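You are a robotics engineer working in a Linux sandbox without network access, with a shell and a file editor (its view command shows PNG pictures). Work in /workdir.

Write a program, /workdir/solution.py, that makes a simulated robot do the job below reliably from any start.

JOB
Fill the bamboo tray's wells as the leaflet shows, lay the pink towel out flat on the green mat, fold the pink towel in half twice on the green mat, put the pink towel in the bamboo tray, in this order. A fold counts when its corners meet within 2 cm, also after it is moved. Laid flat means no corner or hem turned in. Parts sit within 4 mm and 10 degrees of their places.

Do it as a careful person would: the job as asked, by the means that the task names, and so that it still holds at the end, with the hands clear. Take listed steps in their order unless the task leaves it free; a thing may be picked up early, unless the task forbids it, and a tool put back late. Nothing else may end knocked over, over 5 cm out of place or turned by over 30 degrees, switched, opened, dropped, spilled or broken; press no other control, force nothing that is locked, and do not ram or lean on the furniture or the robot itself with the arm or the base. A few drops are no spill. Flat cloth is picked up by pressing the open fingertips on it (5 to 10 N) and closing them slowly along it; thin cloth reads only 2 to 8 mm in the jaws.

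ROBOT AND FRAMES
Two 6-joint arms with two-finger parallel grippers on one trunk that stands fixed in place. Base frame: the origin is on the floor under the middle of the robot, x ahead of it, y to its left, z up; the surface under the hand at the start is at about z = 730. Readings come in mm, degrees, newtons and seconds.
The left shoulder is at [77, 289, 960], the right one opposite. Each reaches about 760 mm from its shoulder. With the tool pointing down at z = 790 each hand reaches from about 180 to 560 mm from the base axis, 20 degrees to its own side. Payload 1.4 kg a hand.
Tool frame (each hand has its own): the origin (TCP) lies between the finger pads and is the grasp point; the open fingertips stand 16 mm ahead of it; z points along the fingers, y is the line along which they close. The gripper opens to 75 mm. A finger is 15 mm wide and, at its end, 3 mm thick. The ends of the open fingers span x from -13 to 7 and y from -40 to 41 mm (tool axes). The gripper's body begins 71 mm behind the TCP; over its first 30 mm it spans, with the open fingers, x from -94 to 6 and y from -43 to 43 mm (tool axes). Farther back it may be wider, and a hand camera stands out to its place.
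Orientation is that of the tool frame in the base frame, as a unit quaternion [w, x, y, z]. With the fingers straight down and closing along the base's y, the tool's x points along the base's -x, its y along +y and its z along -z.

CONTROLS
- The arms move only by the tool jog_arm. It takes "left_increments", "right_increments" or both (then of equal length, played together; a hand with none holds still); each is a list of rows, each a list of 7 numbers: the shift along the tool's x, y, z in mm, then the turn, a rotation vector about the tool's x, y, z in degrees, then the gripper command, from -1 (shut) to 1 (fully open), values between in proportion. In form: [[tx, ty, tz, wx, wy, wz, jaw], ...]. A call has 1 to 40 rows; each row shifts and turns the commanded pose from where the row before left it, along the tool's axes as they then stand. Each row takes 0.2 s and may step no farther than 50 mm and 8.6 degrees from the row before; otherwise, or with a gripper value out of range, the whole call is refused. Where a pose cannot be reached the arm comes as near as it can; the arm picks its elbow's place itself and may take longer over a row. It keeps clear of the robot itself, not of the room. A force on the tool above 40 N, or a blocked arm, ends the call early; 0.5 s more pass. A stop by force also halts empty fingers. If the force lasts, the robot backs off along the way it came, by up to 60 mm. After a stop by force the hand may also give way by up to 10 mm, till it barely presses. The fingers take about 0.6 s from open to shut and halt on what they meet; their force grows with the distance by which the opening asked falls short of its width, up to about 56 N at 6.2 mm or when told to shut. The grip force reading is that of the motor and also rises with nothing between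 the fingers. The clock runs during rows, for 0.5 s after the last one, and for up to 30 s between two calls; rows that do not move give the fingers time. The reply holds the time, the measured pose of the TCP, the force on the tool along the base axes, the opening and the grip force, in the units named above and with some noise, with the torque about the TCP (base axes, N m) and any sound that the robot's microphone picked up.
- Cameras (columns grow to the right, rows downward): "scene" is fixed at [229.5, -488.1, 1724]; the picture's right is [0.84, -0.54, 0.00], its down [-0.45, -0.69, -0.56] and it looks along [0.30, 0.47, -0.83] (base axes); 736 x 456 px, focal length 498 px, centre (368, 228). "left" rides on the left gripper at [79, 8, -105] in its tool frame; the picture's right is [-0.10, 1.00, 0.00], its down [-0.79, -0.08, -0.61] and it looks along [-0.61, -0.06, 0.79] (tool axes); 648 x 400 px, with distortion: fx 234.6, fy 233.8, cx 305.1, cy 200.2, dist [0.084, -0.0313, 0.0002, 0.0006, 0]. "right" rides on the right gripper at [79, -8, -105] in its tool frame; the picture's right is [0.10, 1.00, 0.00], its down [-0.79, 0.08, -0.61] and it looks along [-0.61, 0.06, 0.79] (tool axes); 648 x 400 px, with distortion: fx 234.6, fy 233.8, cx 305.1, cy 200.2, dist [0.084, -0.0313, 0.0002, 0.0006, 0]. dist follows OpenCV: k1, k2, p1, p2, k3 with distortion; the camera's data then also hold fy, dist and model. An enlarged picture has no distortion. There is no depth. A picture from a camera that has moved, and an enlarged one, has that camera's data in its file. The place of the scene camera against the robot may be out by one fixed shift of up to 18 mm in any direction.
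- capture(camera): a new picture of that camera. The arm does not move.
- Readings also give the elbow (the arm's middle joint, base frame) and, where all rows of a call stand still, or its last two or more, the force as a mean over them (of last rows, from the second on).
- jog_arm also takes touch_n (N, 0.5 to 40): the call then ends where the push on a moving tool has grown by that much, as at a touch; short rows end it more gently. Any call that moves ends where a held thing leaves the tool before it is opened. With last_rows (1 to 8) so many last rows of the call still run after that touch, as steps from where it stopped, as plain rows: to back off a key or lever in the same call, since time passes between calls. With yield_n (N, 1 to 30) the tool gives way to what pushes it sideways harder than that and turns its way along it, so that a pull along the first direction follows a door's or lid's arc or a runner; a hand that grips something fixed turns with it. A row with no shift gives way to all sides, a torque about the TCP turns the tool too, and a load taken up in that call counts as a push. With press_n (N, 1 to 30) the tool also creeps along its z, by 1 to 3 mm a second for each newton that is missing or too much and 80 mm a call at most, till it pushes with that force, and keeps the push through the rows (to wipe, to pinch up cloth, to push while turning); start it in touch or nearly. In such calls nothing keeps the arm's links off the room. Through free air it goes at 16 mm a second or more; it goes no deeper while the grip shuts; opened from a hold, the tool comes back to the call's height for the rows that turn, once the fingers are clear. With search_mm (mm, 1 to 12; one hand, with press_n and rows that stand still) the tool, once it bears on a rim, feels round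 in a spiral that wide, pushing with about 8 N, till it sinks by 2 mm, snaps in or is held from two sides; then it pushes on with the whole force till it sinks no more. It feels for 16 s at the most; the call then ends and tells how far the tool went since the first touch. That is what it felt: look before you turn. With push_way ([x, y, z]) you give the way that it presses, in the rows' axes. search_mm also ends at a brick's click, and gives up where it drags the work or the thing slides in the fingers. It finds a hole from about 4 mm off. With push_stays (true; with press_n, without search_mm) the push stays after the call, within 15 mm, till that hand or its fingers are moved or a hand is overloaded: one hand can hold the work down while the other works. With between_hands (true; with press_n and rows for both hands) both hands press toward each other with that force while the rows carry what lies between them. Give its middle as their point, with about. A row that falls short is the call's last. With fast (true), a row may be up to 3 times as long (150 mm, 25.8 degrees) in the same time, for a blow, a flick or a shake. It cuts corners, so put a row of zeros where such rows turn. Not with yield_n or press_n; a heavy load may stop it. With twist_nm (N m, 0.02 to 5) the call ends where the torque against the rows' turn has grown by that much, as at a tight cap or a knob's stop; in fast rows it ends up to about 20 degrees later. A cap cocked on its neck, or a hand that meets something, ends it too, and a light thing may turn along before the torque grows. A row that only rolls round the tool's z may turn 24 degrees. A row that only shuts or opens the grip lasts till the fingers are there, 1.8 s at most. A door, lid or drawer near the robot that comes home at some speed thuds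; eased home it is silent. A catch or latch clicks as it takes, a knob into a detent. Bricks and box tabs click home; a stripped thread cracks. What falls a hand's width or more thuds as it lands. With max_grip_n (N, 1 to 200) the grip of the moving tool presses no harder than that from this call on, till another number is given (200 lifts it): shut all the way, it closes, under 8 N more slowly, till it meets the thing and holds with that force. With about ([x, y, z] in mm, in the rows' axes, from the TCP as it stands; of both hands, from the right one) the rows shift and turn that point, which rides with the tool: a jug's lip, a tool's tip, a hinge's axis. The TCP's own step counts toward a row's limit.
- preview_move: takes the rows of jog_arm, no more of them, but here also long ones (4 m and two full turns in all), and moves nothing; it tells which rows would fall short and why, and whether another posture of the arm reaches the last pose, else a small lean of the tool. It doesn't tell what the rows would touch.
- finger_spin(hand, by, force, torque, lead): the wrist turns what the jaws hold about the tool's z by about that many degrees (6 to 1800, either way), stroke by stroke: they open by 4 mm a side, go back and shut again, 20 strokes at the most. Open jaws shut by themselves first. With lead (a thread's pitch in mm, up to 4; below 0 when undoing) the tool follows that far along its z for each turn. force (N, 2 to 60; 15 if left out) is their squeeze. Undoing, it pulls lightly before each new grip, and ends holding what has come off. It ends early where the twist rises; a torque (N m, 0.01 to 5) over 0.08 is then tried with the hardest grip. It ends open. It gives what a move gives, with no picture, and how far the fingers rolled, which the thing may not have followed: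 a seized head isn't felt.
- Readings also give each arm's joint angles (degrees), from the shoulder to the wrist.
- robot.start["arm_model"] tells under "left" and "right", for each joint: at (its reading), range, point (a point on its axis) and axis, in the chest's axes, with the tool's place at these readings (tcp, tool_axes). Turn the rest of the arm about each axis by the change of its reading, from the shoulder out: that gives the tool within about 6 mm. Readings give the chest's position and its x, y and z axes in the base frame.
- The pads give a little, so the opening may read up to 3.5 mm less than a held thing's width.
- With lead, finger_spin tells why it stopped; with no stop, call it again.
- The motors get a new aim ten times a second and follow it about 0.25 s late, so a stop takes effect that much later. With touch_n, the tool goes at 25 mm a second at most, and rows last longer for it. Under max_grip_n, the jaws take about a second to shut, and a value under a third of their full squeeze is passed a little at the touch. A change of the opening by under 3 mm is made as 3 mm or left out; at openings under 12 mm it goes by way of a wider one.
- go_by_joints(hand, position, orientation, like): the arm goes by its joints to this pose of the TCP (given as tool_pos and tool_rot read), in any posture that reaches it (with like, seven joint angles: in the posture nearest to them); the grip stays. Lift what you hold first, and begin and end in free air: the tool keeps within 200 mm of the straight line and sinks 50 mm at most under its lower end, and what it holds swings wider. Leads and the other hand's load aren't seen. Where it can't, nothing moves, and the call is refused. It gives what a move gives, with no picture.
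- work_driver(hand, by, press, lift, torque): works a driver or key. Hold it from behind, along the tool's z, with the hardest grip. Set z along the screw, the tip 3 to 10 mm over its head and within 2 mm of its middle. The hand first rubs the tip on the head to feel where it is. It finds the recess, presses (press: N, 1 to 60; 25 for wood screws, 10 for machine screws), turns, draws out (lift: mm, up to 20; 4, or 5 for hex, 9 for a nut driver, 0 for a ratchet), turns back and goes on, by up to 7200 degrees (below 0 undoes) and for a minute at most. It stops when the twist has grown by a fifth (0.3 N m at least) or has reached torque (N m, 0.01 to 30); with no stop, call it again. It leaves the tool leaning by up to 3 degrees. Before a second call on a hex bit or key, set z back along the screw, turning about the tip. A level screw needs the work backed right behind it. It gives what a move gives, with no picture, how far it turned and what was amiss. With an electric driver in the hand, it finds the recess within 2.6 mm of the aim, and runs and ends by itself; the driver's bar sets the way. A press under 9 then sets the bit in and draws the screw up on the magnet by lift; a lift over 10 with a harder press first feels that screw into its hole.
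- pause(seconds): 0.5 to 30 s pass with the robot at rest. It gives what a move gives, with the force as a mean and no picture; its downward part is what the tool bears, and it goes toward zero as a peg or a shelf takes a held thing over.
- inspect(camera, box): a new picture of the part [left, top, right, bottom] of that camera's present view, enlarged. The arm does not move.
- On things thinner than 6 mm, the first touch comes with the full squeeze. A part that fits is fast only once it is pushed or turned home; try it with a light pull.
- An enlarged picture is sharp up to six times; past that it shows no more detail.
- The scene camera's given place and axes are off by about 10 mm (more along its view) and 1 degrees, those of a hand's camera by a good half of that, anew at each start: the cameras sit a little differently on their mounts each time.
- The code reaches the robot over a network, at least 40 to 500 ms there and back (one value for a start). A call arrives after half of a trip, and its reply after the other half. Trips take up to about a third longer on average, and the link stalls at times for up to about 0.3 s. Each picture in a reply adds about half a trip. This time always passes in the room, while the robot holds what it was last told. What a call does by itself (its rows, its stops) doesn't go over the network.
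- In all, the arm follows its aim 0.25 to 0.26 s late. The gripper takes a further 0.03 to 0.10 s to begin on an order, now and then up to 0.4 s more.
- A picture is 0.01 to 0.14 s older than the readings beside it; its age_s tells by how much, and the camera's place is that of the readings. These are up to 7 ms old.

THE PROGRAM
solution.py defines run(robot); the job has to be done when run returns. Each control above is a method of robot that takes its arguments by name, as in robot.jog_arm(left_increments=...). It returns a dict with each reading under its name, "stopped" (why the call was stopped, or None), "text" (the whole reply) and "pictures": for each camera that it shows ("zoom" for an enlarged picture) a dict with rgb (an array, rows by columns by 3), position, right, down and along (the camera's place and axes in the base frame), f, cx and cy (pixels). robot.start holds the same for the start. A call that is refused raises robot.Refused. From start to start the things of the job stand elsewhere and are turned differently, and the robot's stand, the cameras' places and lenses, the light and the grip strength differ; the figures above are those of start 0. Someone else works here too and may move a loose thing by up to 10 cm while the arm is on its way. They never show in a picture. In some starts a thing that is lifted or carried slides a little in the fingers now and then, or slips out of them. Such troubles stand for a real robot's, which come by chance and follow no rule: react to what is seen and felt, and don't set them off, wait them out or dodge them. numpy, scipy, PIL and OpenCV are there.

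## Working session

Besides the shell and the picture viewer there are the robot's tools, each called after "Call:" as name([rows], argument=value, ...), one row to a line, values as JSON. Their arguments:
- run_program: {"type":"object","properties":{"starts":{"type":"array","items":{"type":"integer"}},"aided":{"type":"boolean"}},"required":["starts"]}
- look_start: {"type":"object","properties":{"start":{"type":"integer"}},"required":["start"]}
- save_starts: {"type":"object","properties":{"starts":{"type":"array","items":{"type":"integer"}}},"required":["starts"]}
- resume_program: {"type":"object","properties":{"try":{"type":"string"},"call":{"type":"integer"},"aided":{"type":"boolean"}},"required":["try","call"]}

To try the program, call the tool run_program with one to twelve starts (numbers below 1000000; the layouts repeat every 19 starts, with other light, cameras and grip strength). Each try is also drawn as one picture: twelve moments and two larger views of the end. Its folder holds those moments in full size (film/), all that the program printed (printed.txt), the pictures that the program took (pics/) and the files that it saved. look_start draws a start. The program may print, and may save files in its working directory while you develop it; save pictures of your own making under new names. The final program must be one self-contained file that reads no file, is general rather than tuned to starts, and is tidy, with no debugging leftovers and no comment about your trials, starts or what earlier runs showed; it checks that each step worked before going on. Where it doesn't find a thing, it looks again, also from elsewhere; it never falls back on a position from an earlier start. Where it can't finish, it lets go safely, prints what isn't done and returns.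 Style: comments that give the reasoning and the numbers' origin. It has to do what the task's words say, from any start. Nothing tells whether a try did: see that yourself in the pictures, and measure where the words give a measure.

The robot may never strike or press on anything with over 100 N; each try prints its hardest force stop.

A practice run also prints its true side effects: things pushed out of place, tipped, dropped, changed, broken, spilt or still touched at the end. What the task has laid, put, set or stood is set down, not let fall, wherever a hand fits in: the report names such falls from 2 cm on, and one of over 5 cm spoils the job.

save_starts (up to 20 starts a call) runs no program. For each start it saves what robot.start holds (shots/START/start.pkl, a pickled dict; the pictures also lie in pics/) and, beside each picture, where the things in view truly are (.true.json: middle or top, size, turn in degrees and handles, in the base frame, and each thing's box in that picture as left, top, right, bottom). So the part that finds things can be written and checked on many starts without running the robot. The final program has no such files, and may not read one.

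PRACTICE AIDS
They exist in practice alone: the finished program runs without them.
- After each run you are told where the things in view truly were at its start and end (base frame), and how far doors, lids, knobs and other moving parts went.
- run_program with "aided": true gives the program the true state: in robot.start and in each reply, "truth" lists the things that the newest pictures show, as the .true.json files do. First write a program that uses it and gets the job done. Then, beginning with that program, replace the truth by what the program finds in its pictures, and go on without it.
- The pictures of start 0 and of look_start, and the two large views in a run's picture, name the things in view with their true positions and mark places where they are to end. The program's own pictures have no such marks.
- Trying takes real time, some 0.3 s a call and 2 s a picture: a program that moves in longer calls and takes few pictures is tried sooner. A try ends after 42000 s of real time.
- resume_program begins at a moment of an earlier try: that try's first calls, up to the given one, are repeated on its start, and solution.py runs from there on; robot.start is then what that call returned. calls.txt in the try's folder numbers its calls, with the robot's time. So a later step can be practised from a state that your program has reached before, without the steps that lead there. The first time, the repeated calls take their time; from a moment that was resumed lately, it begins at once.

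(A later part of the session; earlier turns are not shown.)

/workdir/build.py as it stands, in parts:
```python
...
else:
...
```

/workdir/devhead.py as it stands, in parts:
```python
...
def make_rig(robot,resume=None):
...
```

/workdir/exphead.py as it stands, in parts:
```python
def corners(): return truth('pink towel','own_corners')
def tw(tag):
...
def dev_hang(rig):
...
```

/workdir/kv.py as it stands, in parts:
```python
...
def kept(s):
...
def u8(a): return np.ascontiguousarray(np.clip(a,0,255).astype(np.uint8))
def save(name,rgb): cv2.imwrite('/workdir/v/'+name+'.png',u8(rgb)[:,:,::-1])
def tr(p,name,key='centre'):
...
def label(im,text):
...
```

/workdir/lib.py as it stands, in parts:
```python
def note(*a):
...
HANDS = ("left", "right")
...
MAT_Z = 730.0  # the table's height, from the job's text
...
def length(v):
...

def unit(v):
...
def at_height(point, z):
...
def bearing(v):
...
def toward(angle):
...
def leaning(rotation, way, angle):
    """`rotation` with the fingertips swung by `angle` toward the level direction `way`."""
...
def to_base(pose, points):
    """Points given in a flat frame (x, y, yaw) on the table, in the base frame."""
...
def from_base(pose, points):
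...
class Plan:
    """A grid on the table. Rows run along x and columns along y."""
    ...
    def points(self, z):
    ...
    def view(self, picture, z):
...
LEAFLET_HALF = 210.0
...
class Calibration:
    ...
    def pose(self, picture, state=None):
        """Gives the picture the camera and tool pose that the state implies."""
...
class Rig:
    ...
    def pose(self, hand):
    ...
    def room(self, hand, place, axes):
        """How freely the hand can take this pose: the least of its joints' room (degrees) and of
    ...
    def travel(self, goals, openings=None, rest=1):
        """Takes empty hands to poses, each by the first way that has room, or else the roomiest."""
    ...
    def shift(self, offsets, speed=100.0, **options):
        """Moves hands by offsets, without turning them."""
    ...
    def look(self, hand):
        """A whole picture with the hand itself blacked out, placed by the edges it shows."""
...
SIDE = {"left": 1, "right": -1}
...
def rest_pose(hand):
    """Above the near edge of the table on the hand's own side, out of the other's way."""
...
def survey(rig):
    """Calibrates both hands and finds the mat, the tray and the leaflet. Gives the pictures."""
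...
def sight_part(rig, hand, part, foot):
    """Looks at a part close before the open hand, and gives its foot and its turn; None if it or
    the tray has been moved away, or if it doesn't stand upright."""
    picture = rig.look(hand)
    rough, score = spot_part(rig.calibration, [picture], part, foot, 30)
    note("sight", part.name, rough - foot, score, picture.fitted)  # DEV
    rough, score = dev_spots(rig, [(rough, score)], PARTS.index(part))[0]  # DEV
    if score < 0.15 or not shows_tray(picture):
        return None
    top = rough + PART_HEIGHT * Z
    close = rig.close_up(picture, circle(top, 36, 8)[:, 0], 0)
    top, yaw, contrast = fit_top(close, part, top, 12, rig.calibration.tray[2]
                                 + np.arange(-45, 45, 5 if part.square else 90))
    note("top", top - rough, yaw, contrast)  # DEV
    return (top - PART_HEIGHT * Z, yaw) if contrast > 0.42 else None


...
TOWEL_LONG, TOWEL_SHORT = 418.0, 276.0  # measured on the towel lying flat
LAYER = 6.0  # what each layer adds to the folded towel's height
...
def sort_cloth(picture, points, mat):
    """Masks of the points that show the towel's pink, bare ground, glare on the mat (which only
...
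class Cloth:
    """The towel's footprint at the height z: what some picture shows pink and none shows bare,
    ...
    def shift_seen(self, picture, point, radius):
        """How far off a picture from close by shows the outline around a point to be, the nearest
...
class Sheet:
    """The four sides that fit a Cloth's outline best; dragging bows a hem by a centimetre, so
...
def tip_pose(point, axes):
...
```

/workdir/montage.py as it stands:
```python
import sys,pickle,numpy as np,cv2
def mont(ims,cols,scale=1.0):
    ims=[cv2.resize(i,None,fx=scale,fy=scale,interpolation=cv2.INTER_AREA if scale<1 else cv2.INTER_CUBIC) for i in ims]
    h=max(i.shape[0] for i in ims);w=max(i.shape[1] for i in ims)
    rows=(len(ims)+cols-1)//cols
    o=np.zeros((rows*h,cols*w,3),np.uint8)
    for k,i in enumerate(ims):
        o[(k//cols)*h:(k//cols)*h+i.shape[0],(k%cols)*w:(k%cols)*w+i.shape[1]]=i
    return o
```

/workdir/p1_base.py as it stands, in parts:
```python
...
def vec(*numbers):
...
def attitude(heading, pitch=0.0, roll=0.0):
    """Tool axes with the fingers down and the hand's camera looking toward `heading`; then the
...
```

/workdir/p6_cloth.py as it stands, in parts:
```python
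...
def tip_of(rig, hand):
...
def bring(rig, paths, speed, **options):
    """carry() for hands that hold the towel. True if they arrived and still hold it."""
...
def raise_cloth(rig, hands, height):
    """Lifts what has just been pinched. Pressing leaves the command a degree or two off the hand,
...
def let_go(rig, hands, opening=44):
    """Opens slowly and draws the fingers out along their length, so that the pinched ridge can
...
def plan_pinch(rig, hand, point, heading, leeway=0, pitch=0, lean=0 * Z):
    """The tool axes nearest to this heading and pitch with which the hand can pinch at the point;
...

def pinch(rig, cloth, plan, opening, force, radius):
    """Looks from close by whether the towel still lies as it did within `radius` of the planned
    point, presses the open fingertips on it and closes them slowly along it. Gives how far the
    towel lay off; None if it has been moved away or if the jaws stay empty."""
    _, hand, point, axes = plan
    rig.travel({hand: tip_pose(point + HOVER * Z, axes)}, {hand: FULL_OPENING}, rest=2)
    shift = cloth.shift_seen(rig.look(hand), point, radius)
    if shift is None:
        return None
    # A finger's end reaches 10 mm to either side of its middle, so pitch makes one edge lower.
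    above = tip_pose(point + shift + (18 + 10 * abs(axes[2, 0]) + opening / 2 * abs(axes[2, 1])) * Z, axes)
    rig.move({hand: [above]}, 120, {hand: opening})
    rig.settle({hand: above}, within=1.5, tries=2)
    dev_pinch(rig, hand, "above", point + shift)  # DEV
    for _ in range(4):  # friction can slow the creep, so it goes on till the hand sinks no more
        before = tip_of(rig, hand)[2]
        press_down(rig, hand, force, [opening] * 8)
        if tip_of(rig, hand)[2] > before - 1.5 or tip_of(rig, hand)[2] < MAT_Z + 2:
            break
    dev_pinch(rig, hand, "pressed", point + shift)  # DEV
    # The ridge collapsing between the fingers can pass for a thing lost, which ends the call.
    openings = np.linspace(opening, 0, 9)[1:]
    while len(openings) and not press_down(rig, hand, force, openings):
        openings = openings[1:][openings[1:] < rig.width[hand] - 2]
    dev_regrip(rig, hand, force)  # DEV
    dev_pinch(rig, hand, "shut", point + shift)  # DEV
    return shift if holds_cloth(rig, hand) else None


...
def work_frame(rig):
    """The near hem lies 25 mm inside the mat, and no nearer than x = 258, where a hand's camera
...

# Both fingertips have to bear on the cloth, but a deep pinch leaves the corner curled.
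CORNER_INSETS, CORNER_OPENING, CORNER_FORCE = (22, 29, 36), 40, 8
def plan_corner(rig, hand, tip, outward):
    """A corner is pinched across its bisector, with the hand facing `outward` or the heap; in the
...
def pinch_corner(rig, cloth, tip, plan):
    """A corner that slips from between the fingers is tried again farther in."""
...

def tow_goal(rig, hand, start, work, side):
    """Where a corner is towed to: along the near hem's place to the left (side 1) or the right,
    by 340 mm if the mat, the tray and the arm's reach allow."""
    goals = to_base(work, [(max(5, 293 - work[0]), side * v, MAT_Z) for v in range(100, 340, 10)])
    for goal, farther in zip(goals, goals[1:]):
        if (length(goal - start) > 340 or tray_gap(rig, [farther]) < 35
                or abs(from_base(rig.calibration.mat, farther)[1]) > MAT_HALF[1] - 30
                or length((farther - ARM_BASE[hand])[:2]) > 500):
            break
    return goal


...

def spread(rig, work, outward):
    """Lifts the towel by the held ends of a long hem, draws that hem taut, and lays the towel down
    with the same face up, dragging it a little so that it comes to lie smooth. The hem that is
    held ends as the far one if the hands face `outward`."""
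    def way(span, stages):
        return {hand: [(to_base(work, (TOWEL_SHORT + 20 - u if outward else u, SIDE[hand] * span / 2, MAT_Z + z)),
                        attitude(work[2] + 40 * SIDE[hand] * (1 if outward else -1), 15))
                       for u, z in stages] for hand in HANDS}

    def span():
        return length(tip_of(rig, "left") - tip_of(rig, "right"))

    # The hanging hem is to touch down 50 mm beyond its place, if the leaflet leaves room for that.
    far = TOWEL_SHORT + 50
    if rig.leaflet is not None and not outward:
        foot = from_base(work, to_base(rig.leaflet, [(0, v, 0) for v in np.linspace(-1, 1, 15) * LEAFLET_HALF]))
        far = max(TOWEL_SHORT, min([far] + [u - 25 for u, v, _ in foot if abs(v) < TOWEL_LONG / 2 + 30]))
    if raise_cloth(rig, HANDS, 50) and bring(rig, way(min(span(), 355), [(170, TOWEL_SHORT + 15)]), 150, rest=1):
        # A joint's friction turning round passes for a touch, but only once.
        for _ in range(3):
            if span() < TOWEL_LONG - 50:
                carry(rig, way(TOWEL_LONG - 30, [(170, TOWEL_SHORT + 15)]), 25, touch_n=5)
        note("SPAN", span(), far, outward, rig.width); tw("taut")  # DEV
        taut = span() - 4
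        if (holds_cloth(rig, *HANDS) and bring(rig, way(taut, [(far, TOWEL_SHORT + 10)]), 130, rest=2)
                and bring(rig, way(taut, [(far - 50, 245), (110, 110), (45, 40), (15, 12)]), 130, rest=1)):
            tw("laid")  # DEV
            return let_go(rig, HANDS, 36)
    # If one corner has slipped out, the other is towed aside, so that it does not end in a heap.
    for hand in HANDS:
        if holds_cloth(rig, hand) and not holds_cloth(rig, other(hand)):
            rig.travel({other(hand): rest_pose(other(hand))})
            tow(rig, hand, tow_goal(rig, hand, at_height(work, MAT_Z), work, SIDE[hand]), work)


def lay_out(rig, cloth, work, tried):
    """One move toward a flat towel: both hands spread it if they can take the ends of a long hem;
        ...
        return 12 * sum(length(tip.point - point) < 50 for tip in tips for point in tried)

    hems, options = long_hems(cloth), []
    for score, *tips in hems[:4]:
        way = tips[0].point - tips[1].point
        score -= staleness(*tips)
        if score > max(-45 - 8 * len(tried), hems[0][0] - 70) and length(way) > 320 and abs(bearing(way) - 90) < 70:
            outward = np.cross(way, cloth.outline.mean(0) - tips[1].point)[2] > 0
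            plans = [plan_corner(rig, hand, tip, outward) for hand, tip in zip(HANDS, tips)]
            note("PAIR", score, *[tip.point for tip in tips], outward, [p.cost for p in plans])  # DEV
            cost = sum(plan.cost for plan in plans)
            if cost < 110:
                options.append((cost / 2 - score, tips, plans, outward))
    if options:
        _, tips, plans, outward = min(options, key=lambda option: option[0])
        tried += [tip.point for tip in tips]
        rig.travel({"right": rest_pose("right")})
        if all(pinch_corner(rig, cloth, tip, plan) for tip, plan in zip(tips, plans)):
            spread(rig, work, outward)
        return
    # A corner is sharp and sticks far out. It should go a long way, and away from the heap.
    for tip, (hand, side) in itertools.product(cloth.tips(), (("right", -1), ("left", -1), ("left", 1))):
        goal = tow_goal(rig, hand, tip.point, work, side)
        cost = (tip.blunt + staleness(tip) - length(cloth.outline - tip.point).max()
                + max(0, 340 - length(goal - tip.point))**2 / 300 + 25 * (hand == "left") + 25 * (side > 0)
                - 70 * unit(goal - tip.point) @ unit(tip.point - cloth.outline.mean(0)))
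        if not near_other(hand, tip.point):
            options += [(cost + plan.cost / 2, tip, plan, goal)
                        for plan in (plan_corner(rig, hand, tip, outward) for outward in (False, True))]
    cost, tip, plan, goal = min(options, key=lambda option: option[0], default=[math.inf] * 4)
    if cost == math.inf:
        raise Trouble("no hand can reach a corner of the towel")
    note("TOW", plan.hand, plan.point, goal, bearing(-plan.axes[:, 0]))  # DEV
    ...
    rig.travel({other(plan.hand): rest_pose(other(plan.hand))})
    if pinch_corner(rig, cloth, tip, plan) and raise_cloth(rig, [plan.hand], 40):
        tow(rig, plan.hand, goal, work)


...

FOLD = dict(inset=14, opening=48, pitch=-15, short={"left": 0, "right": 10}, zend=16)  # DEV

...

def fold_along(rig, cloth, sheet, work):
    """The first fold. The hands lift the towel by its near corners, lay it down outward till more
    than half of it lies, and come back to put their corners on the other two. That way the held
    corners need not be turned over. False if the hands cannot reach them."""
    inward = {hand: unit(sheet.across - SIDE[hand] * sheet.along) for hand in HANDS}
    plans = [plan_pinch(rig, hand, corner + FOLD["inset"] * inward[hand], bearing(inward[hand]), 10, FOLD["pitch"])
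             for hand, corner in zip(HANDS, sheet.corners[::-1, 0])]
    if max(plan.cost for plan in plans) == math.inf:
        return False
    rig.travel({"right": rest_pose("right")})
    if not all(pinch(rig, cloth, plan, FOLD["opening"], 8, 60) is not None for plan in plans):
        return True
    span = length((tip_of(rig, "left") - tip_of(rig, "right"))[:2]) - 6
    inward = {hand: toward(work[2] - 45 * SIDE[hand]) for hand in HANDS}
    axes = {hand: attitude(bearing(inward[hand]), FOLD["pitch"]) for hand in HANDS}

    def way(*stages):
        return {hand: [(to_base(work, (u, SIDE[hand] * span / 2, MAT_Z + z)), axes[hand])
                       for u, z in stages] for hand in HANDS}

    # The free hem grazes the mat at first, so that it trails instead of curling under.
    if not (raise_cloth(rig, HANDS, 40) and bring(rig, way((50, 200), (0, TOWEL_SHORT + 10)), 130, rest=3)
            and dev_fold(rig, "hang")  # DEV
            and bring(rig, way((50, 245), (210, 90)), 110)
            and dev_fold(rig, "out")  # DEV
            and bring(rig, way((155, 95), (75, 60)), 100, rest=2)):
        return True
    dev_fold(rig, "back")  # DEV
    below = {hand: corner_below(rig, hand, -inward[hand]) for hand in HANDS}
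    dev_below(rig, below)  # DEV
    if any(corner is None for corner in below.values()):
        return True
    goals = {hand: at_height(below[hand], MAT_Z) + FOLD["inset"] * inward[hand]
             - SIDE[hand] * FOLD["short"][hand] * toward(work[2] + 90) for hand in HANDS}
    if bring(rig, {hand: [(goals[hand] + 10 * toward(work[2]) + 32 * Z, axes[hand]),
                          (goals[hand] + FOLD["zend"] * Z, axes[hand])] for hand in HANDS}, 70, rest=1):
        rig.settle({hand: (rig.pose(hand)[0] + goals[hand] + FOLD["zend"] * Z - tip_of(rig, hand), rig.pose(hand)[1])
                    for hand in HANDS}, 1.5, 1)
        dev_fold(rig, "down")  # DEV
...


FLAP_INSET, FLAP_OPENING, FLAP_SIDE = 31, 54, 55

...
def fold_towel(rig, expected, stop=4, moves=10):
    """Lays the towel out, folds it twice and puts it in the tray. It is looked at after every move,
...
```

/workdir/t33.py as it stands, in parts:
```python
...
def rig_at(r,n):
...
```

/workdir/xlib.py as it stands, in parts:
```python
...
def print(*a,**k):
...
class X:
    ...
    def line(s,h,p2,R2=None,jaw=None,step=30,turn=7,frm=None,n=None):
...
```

View /workdir/v/a.png

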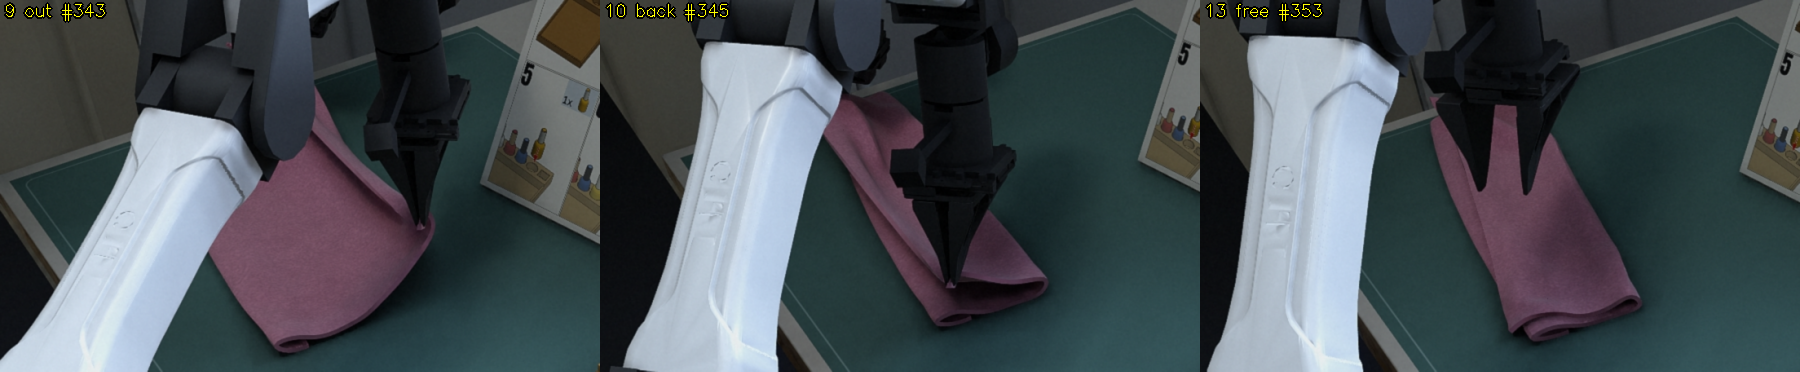

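```bash
cd /workdir && cat > t36.py <<'E'
from kv import *
K=kept(sys.argv[1]); a,b=int(sys.argv[2]),int(sys.argv[3])
save('b',mont([label(255*(p.rgb/255)**.8,f'{p.tag} #{p.n}') for p in K if a<=p.n<=b and p.tag=='look'],2))
E
python t36.py 079_start12 345 347
```

```text
(no output)
```

View /workdir/v/b.png

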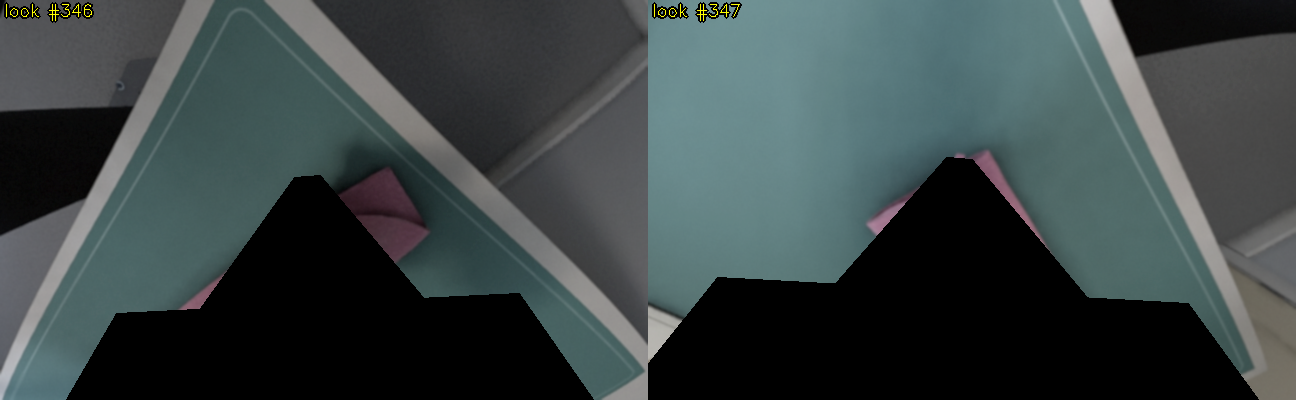

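```bash
cd /workdir; sed -n 1,144p p1_base.py | grep -n -i -E "limit|range|ROOM|BEAM_|ARM_BASE|UPPER" | head -20; cat > t37.py <<'E'
from t33 import *
rig=rig_at('074_start12',317); rig.leaflet=None
for h,y in (('left',345),('right',-55)):
  for x in (275,340,410,480,540,600):
    ok=[(hd,[p for p in range(-35,41,5) if rig.room(h,*tip_pose(vec(x,y,745),attitude(hd,p)))>1]) for hd in range(-180,180,15)]
    print(h,x,' '.join(f'{hd}:{min(p,key=abs)}' for hd,p in ok if p))
E
python t37.py
```

```text
96:ARM_BASE = {"left": vec(60, 300, 960), "right": vec(60, -300, 960)}
97:BEAM_FRONT, BEAM_TOP = 135.0, 900.0  # the beam that carries the arms
98:SHOULDER_OUT, UPPER_ARM, FOREARM, WRIST_LINK = 20.0, 264.0, vec(-60, 0, 245), 74.0
101:# The joints' ranges less a few degrees for the calibration offsets. The elbow is straight at 14
110:    place = ARM_BASE[hand] + axes[:, 0] * SHOULDER_OUT
111:    for angle, link in zip(q[1:4], (Z * UPPER_ARM, FOREARM, Z * WRIST_LINK)):
120:    wrist = place - axes @ WRIST_TO_TCP - ARM_BASE[hand]
127:    bend = math.acos(max(-1, min(1, (out**2 + up**2 - UPPER_ARM**2 - forearm**2)
128:                                 / (2 * UPPER_ARM * forearm))))
130:                                                UPPER_ARM + forearm * math.cos(bend))
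136:def joint_room(q):
137:    """Degrees to the nearest joint limit; below zero the pose is out of reach."""
143:    part = np.clip((BEAM_TOP + 5 - points[..., 2]) / (eye[2] - points[..., 2]), 0, 1)
144:    return points[..., 0] + part * (eye[0] - points[..., 0]) < BEAM_FRONT + 12
left 275 -105:0 -90:0 -75:0 -60:0 -45:0 -30:0 -15:0 0:0 15:0 30:0 45:0 60:0 75:0 90:0 105:0 120:0 135:0
left 340 -120:-25 -105:0 -90:0 -75:0 -60:0 -45:0 -30:0 -15:0 0:0 15:0 30:0 45:0 60:0 75:0 90:0 105:0 120:0 135:-10
left 410 -120:-35 -105:0 -90:0 -75:0 -60:0 -45:0 -30:0 -15:0 0:0 15:0 30:0 45:0 60:0 75:0 90:0 105:0 120:0 135:-20
left 480 -105:0 -90:0 -75:0 -60:0 -45:0 -30:0 -15:0 0:0 15:0 30:0 45:0 60:0 75:0 90:0 105:0 120:0
left 540 -105:0 -90:0 -75:0 -60:0 -45:0 -30:0 -15:0 0:0 15:0 30:0 45:0 60:0 75:0 90:0 105:0 120:0
left 600 -105:0 -75:35 -60:15 -45:15 -30:15 -15:15 0:15 15:15 30:15 45:15 60:15 75:20 120:0
right 275 -75:-10 -60:0 -45:0 -30:0 -15:0 0:0 15:0 30:0 45:0 60:0 75:0 90:0 105:0 120:0 135:0 150:0 165:-5
right 340 -75:0 -60:0 -45:0 -30:0 -15:0 0:0 15:0 30:0 45:0 60:0 75:0 90:0 105:0 120:0 135:0 150:0 165:-25
right 410 -90:-20 -75:0 -60:0 -45:0 -30:0 -15:0 0:0 15:0 30:0 45:0 60:0 75:0 90:0 105:0 120:0 135:0 150:-5
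right 480 -90:-5 -75:0 -60:0 -45:0 -30:0 -15:0 0:0 15:0 30:0 45:0 60:0 75:0 90:0 105:0 120:0 135:0 150:-25
right 540 -90:0 -75:-5 -45:20 -30:15 -15:15 0:15 15:15 30:15 45:15 60:15 75:15 90:15 105:20 135:0
right 600 -30:35 -15:30 0:25 15:25 30:25 45:25 60:30 75:35
```

```bash
cd /workdir; cat > t38.py <<'E'
from kv import *
from lib import *
for r in sys.argv[1].split(','):
    K=kept(r)
    for i,p in enumerate(K):
        if p.tag=='above' and abs(p.width-50)<1:
            mat=p.state[36:39]; C=to_base(mat,tr(p,'pink towel','own_corners')-at_height(tr(p,'green mat','top'),0)); t=p.tip
            s=SIDE[p.hand]; ks=sorted(np.argsort(length(C-t))[:2],key=lambda k:-C[k][0])
            out=[]
            for q in (K[i-1],p):
                pl=Plan(t[:2]-200,t[:2]+200,1); P=pl.points(735); pink,bare,glare,_=sort_cloth(q,P,mat); m=P[ndimage.binary_opening(pink&~bare,np.ones((3,3)))]
                band=m[(s*(m[:,1]-t[1])>-25)&(s*(m[:,1]-t[1])<0)]
                out.append(f'{band[:,0].max()-t[0]:.0f}/{t[0]-band[:,0].min():.0f}' if len(band) else '-')
            print(r[9:],p.hand,'truth far/near',round(C[ks[0]][0]-t[0]),round(t[0]-C[ks[1]][0]),'z',C[ks,2]-730,'hover/above',*out,'yaw',round(mat[2],1))
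E
python t38.py 074_start0,074_start12,074_start18,074_start6
```

```text
0 left truth far/near 130 136 z [4. 9.] hover/above 128/141 128/142 yaw -0.5
0 right truth far/near 126 150 z [6. 3.] hover/above 128/149 130/150 yaw -0.5
12 left truth far/near 134 141 z [3. 6.] hover/above 133/147 133/147 yaw -1.2
12 right truth far/near 127 149 z [9. 3.] hover/above 128/148 126/149 yaw -1.2
18 left truth far/near 131 143 z [3. 3.] hover/above 133/151 136/150 yaw -2.6
18 right truth far/near 120 149 z [ 3. 11.] hover/above 127/152 126/160 yaw -2.6
6 left truth far/near 128 137 z [ 4. 19.] hover/above 131/147 131/155 yaw 0.3
6 right truth far/near 134 137 z [6. 3.] hover/above 137/140 138/142 yaw 0.3
```

```bash
cd /workdir && cat > t38.py <<'E'
from kv import *
from lib import *
for r in sys.argv[1].split(','):
    K=kept(r)
    for i,p in enumerate(K):
        if p.tag=='cloth': c=Cloth.__new__(Cloth); c.outline=p.outline; c.z=735; c.mat=p.state[36:39]; sh=Sheet(c,Y)
        if p.tag=='above' and abs(p.width-50)<1:
            mat=p.state[36:39]; C=to_base(mat,tr(p,'pink towel','own_corners')-at_height(tr(p,'green mat','top'),0)); t=p.tip
            s=SIDE[p.hand]; ks=sorted(np.argsort(length(C-t))[:2],key=lambda k:-C[k][0])
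            e=sh.corners[int(s>0)].mean(0); q=K[i-1]; shift=c.shift_seen(q,e,260); A=sh.across
            pl=Plan(t[:2]-200,t[:2]+200,1); P=pl.points(735); pink,bare,glare,_=sort_cloth(q,P,mat); m=P[ndimage.binary_opening(pink&~bare,np.ones((3,3)))]
            def mid(m,lo,hi):
                d=-s*(m-e)@sh.along; b=(m[(d>lo)&(d<hi)]-e)@A; return round((b.max()+b.min())/2,1),round(b.max()-b.min())
            print(r[9:],p.hand[0],'rel. Sheet mid: truth',round((C[ks].mean(0)-e)@A,1),'shift',round(shift@A,1),'tip',round((t-e)@A,1),'outline',mid(c.outline,25,45),'hover',mid(m,5,25),mid(m,25,45),mid(m,45,65))
E
python t38.py 074_start0,074_start12,074_start18,074_start6
```

```text
0 l rel. Sheet mid: truth -1.3 shift -2.1 tip 2.0 outline (np.float64(-2.7), 270) hover (np.float64(-4.5), 269) (np.float64(-5.1), 269) (np.float64(-5.9), 271)
0 r rel. Sheet mid: truth -4.8 shift 1.0 tip 7.2 outline (np.float64(-4.0), 272) hover (np.float64(-2.3), 279) (np.float64(-4.0), 276) (np.float64(-4.2), 276)
12 l rel. Sheet mid: truth -0.6 shift -1.0 tip 3.4 outline (np.float64(-2.9), 280) hover (np.float64(-2.5), 278) (np.float64(-4.1), 279) (np.float64(-6.0), 278)
12 r rel. Sheet mid: truth -5.5 shift -1.0 tip 5.3 outline (np.float64(-4.4), 272) hover (np.float64(-3.0), 280) (np.float64(-5.1), 276) (np.float64(-6.5), 275)
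18 l rel. Sheet mid: truth -2.9 shift -0.2 tip 3.9 outline (np.float64(-4.2), 280) hover (np.float64(-3.0), 281) (np.float64(-4.4), 282) (np.float64(-7.0), 280)
18 r rel. Sheet mid: truth -7.4 shift -1.1 tip 5.9 outline (np.float64(-5.8), 278) hover (np.float64(-7.2), 280) (np.float64(-7.0), 279) (np.float64(-8.2), 278)
6 l rel. Sheet mid: truth -2.7 shift -3.0 tip 2.3 outline (np.float64(3.3), 266) hover (np.float64(-6.1), 277) (np.float64(-1.8), 271) (np.float64(4.5), 265)
6 r rel. Sheet mid: truth 3.7 shift 1.0 tip 5.5 outline (np.float64(4.7), 269) hover (np.float64(3.3), 276) (np.float64(5.6), 273) (np.float64(7.2), 271)
```

```bash
cd /workdir && python - <<'E'
s=open('p6_cloth.py').read()
a=s.index("FOLD = dict("); b=s.index("FLAP_INSET, FLAP_OPENING")
new='''def fold_along(rig, cloth, sheet, work):
    """The first fold. Each hand pinches the middle of a short hem; lifted, the halves hang side by
    side, and they are laid down away from the robot. False if the hands cannot reach the hems."""
    def middle(picture, point):
        """An error here counts twice in the fold, so the hem is measured again from close by."""
        points = Plan(point[:2] - 200, point[:2] + 200, 1).points(MAT_Z + LAYER - 1)
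        pink, bare, glare, _ = sort_cloth(picture, points, rig.calibration.mat)
        hem = points[ndimage.binary_opening((pink | glare) & ~bare, np.ones((3, 3)))] - point
        hem = hem[abs(hem @ sheet.along) < 11] @ sheet.across
        note("HEM", hem.min(), hem.max())  # DEV
        whole = len(hem) and abs(np.ptp(hem) - TOWEL_SHORT) < 16
        return point + (hem.min() + hem.max()) / 2 * sheet.across if whole else point

    plans = [plan_pinch(rig, hand, end - 13 * SIDE[hand] * sheet.along, bearing(-SIDE[hand] * sheet.along))
             for hand, end in zip(HANDS, sheet.corners.mean(1)[::-1])]
    if max(plan.cost for plan in plans) == math.inf:
        return False
    rig.travel({"right": rest_pose("right")})
    if all(pinch(rig, cloth, plan, 50, 8, 260, middle) is not None for plan in plans):
        span = length((tip_of(rig, "left") - tip_of(rig, "right"))[:2])

        def way(*stages):
            return {hand: [(to_base(work, (u, SIDE[hand] * span / 2, MAT_Z + z)),
                            leaning(attitude(work[2] - 90 * SIDE[hand]), -toward(work[2]), lean))
                           for u, z, lean in stages] for hand in HANDS}

        # The hems graze the mat at first, so that they trail instead of curling under. The top
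        # layer is on the inside of the bend at the jaws and gains 9 mm there; leaning lessens that.
        if (raise_cloth(rig, HANDS, 40) and raise_cloth(rig, HANDS, 160)
                and bring(rig, way((-30, 155, 0)), 110, rest=3)
                and dev_hang(rig)  # DEV
                and bring(rig, way((-15, 136, 0), (70, 105, 5), (120, 62, 18), (150, 36, 28), (170, 14, 32)), 110, rest=1)):
            dev_f1(rig, "down")  # DEV
            let_go(rig, HANDS, 40)
    return True


'''
s=s[:a]+new+s[b:]
s=s.replace('''def pinch(rig, cloth, plan, opening, force, radius):''','''def pinch(rig, cloth, plan, opening, force, radius, aim=lambda picture, point: point):''')
s=s.replace('''    shift = cloth.shift_seen(rig.look(hand), point, radius)
    if shift is None:
        return None
''','''    picture = rig.look(hand)
    shift = cloth.shift_seen(picture, point, radius)
    if shift is None:
        return None
    shift = aim(picture, point + shift) - point
''')
# P pinch for the spread
a=s.index("# Both fingertips have to bear on the cloth, but"); b=s.index("def tow_goal(")
new='''def plan_tip(rig, hand, tip, outward):
    """A heap's tip is pinched across its bisector, with the hand facing `outward` or the heap; in
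    the latter case it is pitched forward, to keep the fingers' sloping backs off the heap."""
    return plan_pinch(rig, hand, tip.point + 22 * tip.inward,
                      bearing(tip.inward) + 180 * outward, 80, 0 if outward else 20)


def pinch_tip(rig, cloth, tip, plan):
    """A tip that slips from between the fingers is tried again farther in, with a wider bite."""
    return any(pinch(rig, cloth, plan._replace(point=plan.point + more * tip.inward), 40 + 2 * more, 8, 60)
               is not None for more in (0, 8))


def plan_hem_end(rig, hand, cloth, tip, way, outward):
    """The end of a hem that runs that way from the tip is pinched with the jaws closing along the
    hem, 30 mm from the corner. Squeezed on the bias, the weave would shear instead of rising."""
    way = max([unit(way), *tip.sides], key=lambda side: side @ unit(way) + 0.06 * (side @ unit(way) < 0.9999))
    inside = np.cross(way, Z) * SIDE[hand] * (1 if outward else -1)
    a, b = ((cloth.outline[length(cloth.outline - tip.point) < 70] - tip.point) @ axis for axis in (way, inside))
    a, b = a.min() + 30, min(b[abs(a - a.min() - 30) < 15], default=0)
    # Pitched forward, a fingertip bears on its rear edge, 10 mm behind its middle.
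    return plan_pinch(rig, hand, tip.point + a * way + (b + (8 if outward else 18)) * inside,
                      bearing(inside) + 180 * outward, 30, 15)


'''
s=s[:a]+new+s[b:]
a=s.index("def spread("); b=s.index("    # If one corner has slipped out")
new='''def spread(rig, work, outward):
    """Lifts the towel by the held ends of a long hem and lays it down with the same face up,
    dragging it a little so that it comes to lie smooth. The hem that is held ends as the far one
    if the hands face `outward`."""
    def way(*stages):
        # The hem is taut at this span: at each end 42 mm of it are in the jaws or beyond them.
        return {hand: [(to_base(work, (TOWEL_SHORT + 25 - u if outward else u, SIDE[hand] * (TOWEL_LONG / 2 - 42), MAT_Z + z)),
                        attitude(work[2], 15)) for u, z in stages] for hand in HANDS}

    # The hanging hem is to touch down 50 mm beyond its place, if the leaflet leaves room for that.
    far = TOWEL_SHORT + 50
    if rig.leaflet is not None and not outward:
        foot = from_base(work, to_base(rig.leaflet, [(0, v, 0) for v in np.linspace(-1, 1, 15) * LEAFLET_HALF]))
        far = max(TOWEL_SHORT, min([far] + [u - 25 for u, v, _ in foot if abs(v) < TOWEL_LONG / 2 + 30]))
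    if (raise_cloth(rig, HANDS, 50)
            and bring(rig, way((170, TOWEL_SHORT + 15), (far, TOWEL_SHORT + 10)), 130, rest=2)
            and dev_span(rig, "hang")  # DEV
            and bring(rig, way((far - 50, 245), (110, 110), (45, 40), (15, 12)), 130, rest=1)):
        dev_span(rig, "laid")  # DEV
        return let_go(rig, HANDS, 40)
'''
s=s[:a]+new+s[b:]
s=s.replace("""            plans = [plan_corner(rig, hand, tip, outward) for hand, tip in zip(HANDS, tips)]""","""            plans = [plan_hem_end(rig, hand, cloth, tip, -SIDE[hand] * way, outward) for hand, tip in zip(HANDS, tips)]""")
s=s.replace("""        if all(pinch_corner(rig, cloth, tip, plan) for tip, plan in zip(tips, plans)):
            spread""","""        if all(any(pinch(rig, cloth, plan, opening, 8, 70) is not None for opening in (44, 54)) for plan in plans):
            spread""")
s=s.replace("plan_corner(rig, hand, tip, outward) for outward","plan_tip(rig, hand, tip, outward) for outward").replace("if pinch_corner(rig, cloth, tip, plan) and raise","if pinch_tip(rig, cloth, tip, plan) and raise")
open('p6_cloth.py','w').write(s)
E
cat >> exphead.py <<'E'
def dev_span(rig,tag):
    note('SPAN',tag,length(tip_of(rig,'left')-tip_of(rig,'right')),*[(rig.width[h],rig.reply[h+'_gripper_force'],rig.reply[h+'_ft_force'][1]) for h in HANDS]); tw(tag); return True
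def dev_f1(rig,tag):
    note('LEAN',*[round(float(np.degrees(np.arcsin(-rig.pose(h)[1][0,2])))) for h in HANDS])
E
cat > exp.py <<'E'
def run(robot):
    rig=make_rig(robot); pictures=survey(rig); heap=Cloth(pictures,rig.calibration.mat,MAT_Z+LAYER)
    fold_towel(rig,heap.outline[::15],stop=3,moves=7)
E
cat > t39.py <<'E'
from t33 import *
ims=[]
for r,ns in (('074_start0',(2,4)),('074_start18',(2,)),('074_start6',(2,4)),('074_start12',(2,3))):
    K=kept(r); n=0
    for i,p in enumerate(K):
        if p.tag!='cloth': continue
        n+=1
        if n not in ns: continue
        c=Cloth(K[i-2:i],p.state[36:39],735); rig=rig_at(r,p.n); got=[]
        lib.pinch=lambda rig,cloth,plan,*a:(got.append(plan),0)[1]; lib.spread=lambda *a:None; rig.travel=lambda *a:None; lib.raise_cloth=lambda *a:False
        lay_out(rig,c,work_frame(rig),[])
        mid=(p.outline.max(0)+p.outline.min(0))/2; pl=Plan(mid[:2]-(210,270),mid[:2]+(210,270),1); im=u8(pl.view(p,735)); px=lambda q:np.int32((q[...,:2]-pl.low)[...,::-1])
        cv2.polylines(im,[px(c.outline)],True,(255,255,0))
        for g in got:
            for s in (-22,22): cv2.line(im,px(g.point+s*g.axes[:,1]-10*g.axes[:,0]),px(g.point+s*g.axes[:,1]+10*g.axes[:,0]),(0,0,255),2)
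        ims.append(label(cv2.resize(u8(im[::-1,::-1]),None,fx=.8,fy=.8),f'{r[9:]} {[g.cost for g in got]}'))
save('b',mont(ims,4))
E
python build.py exp.py; python t39.py
```

```text
(no output)
```

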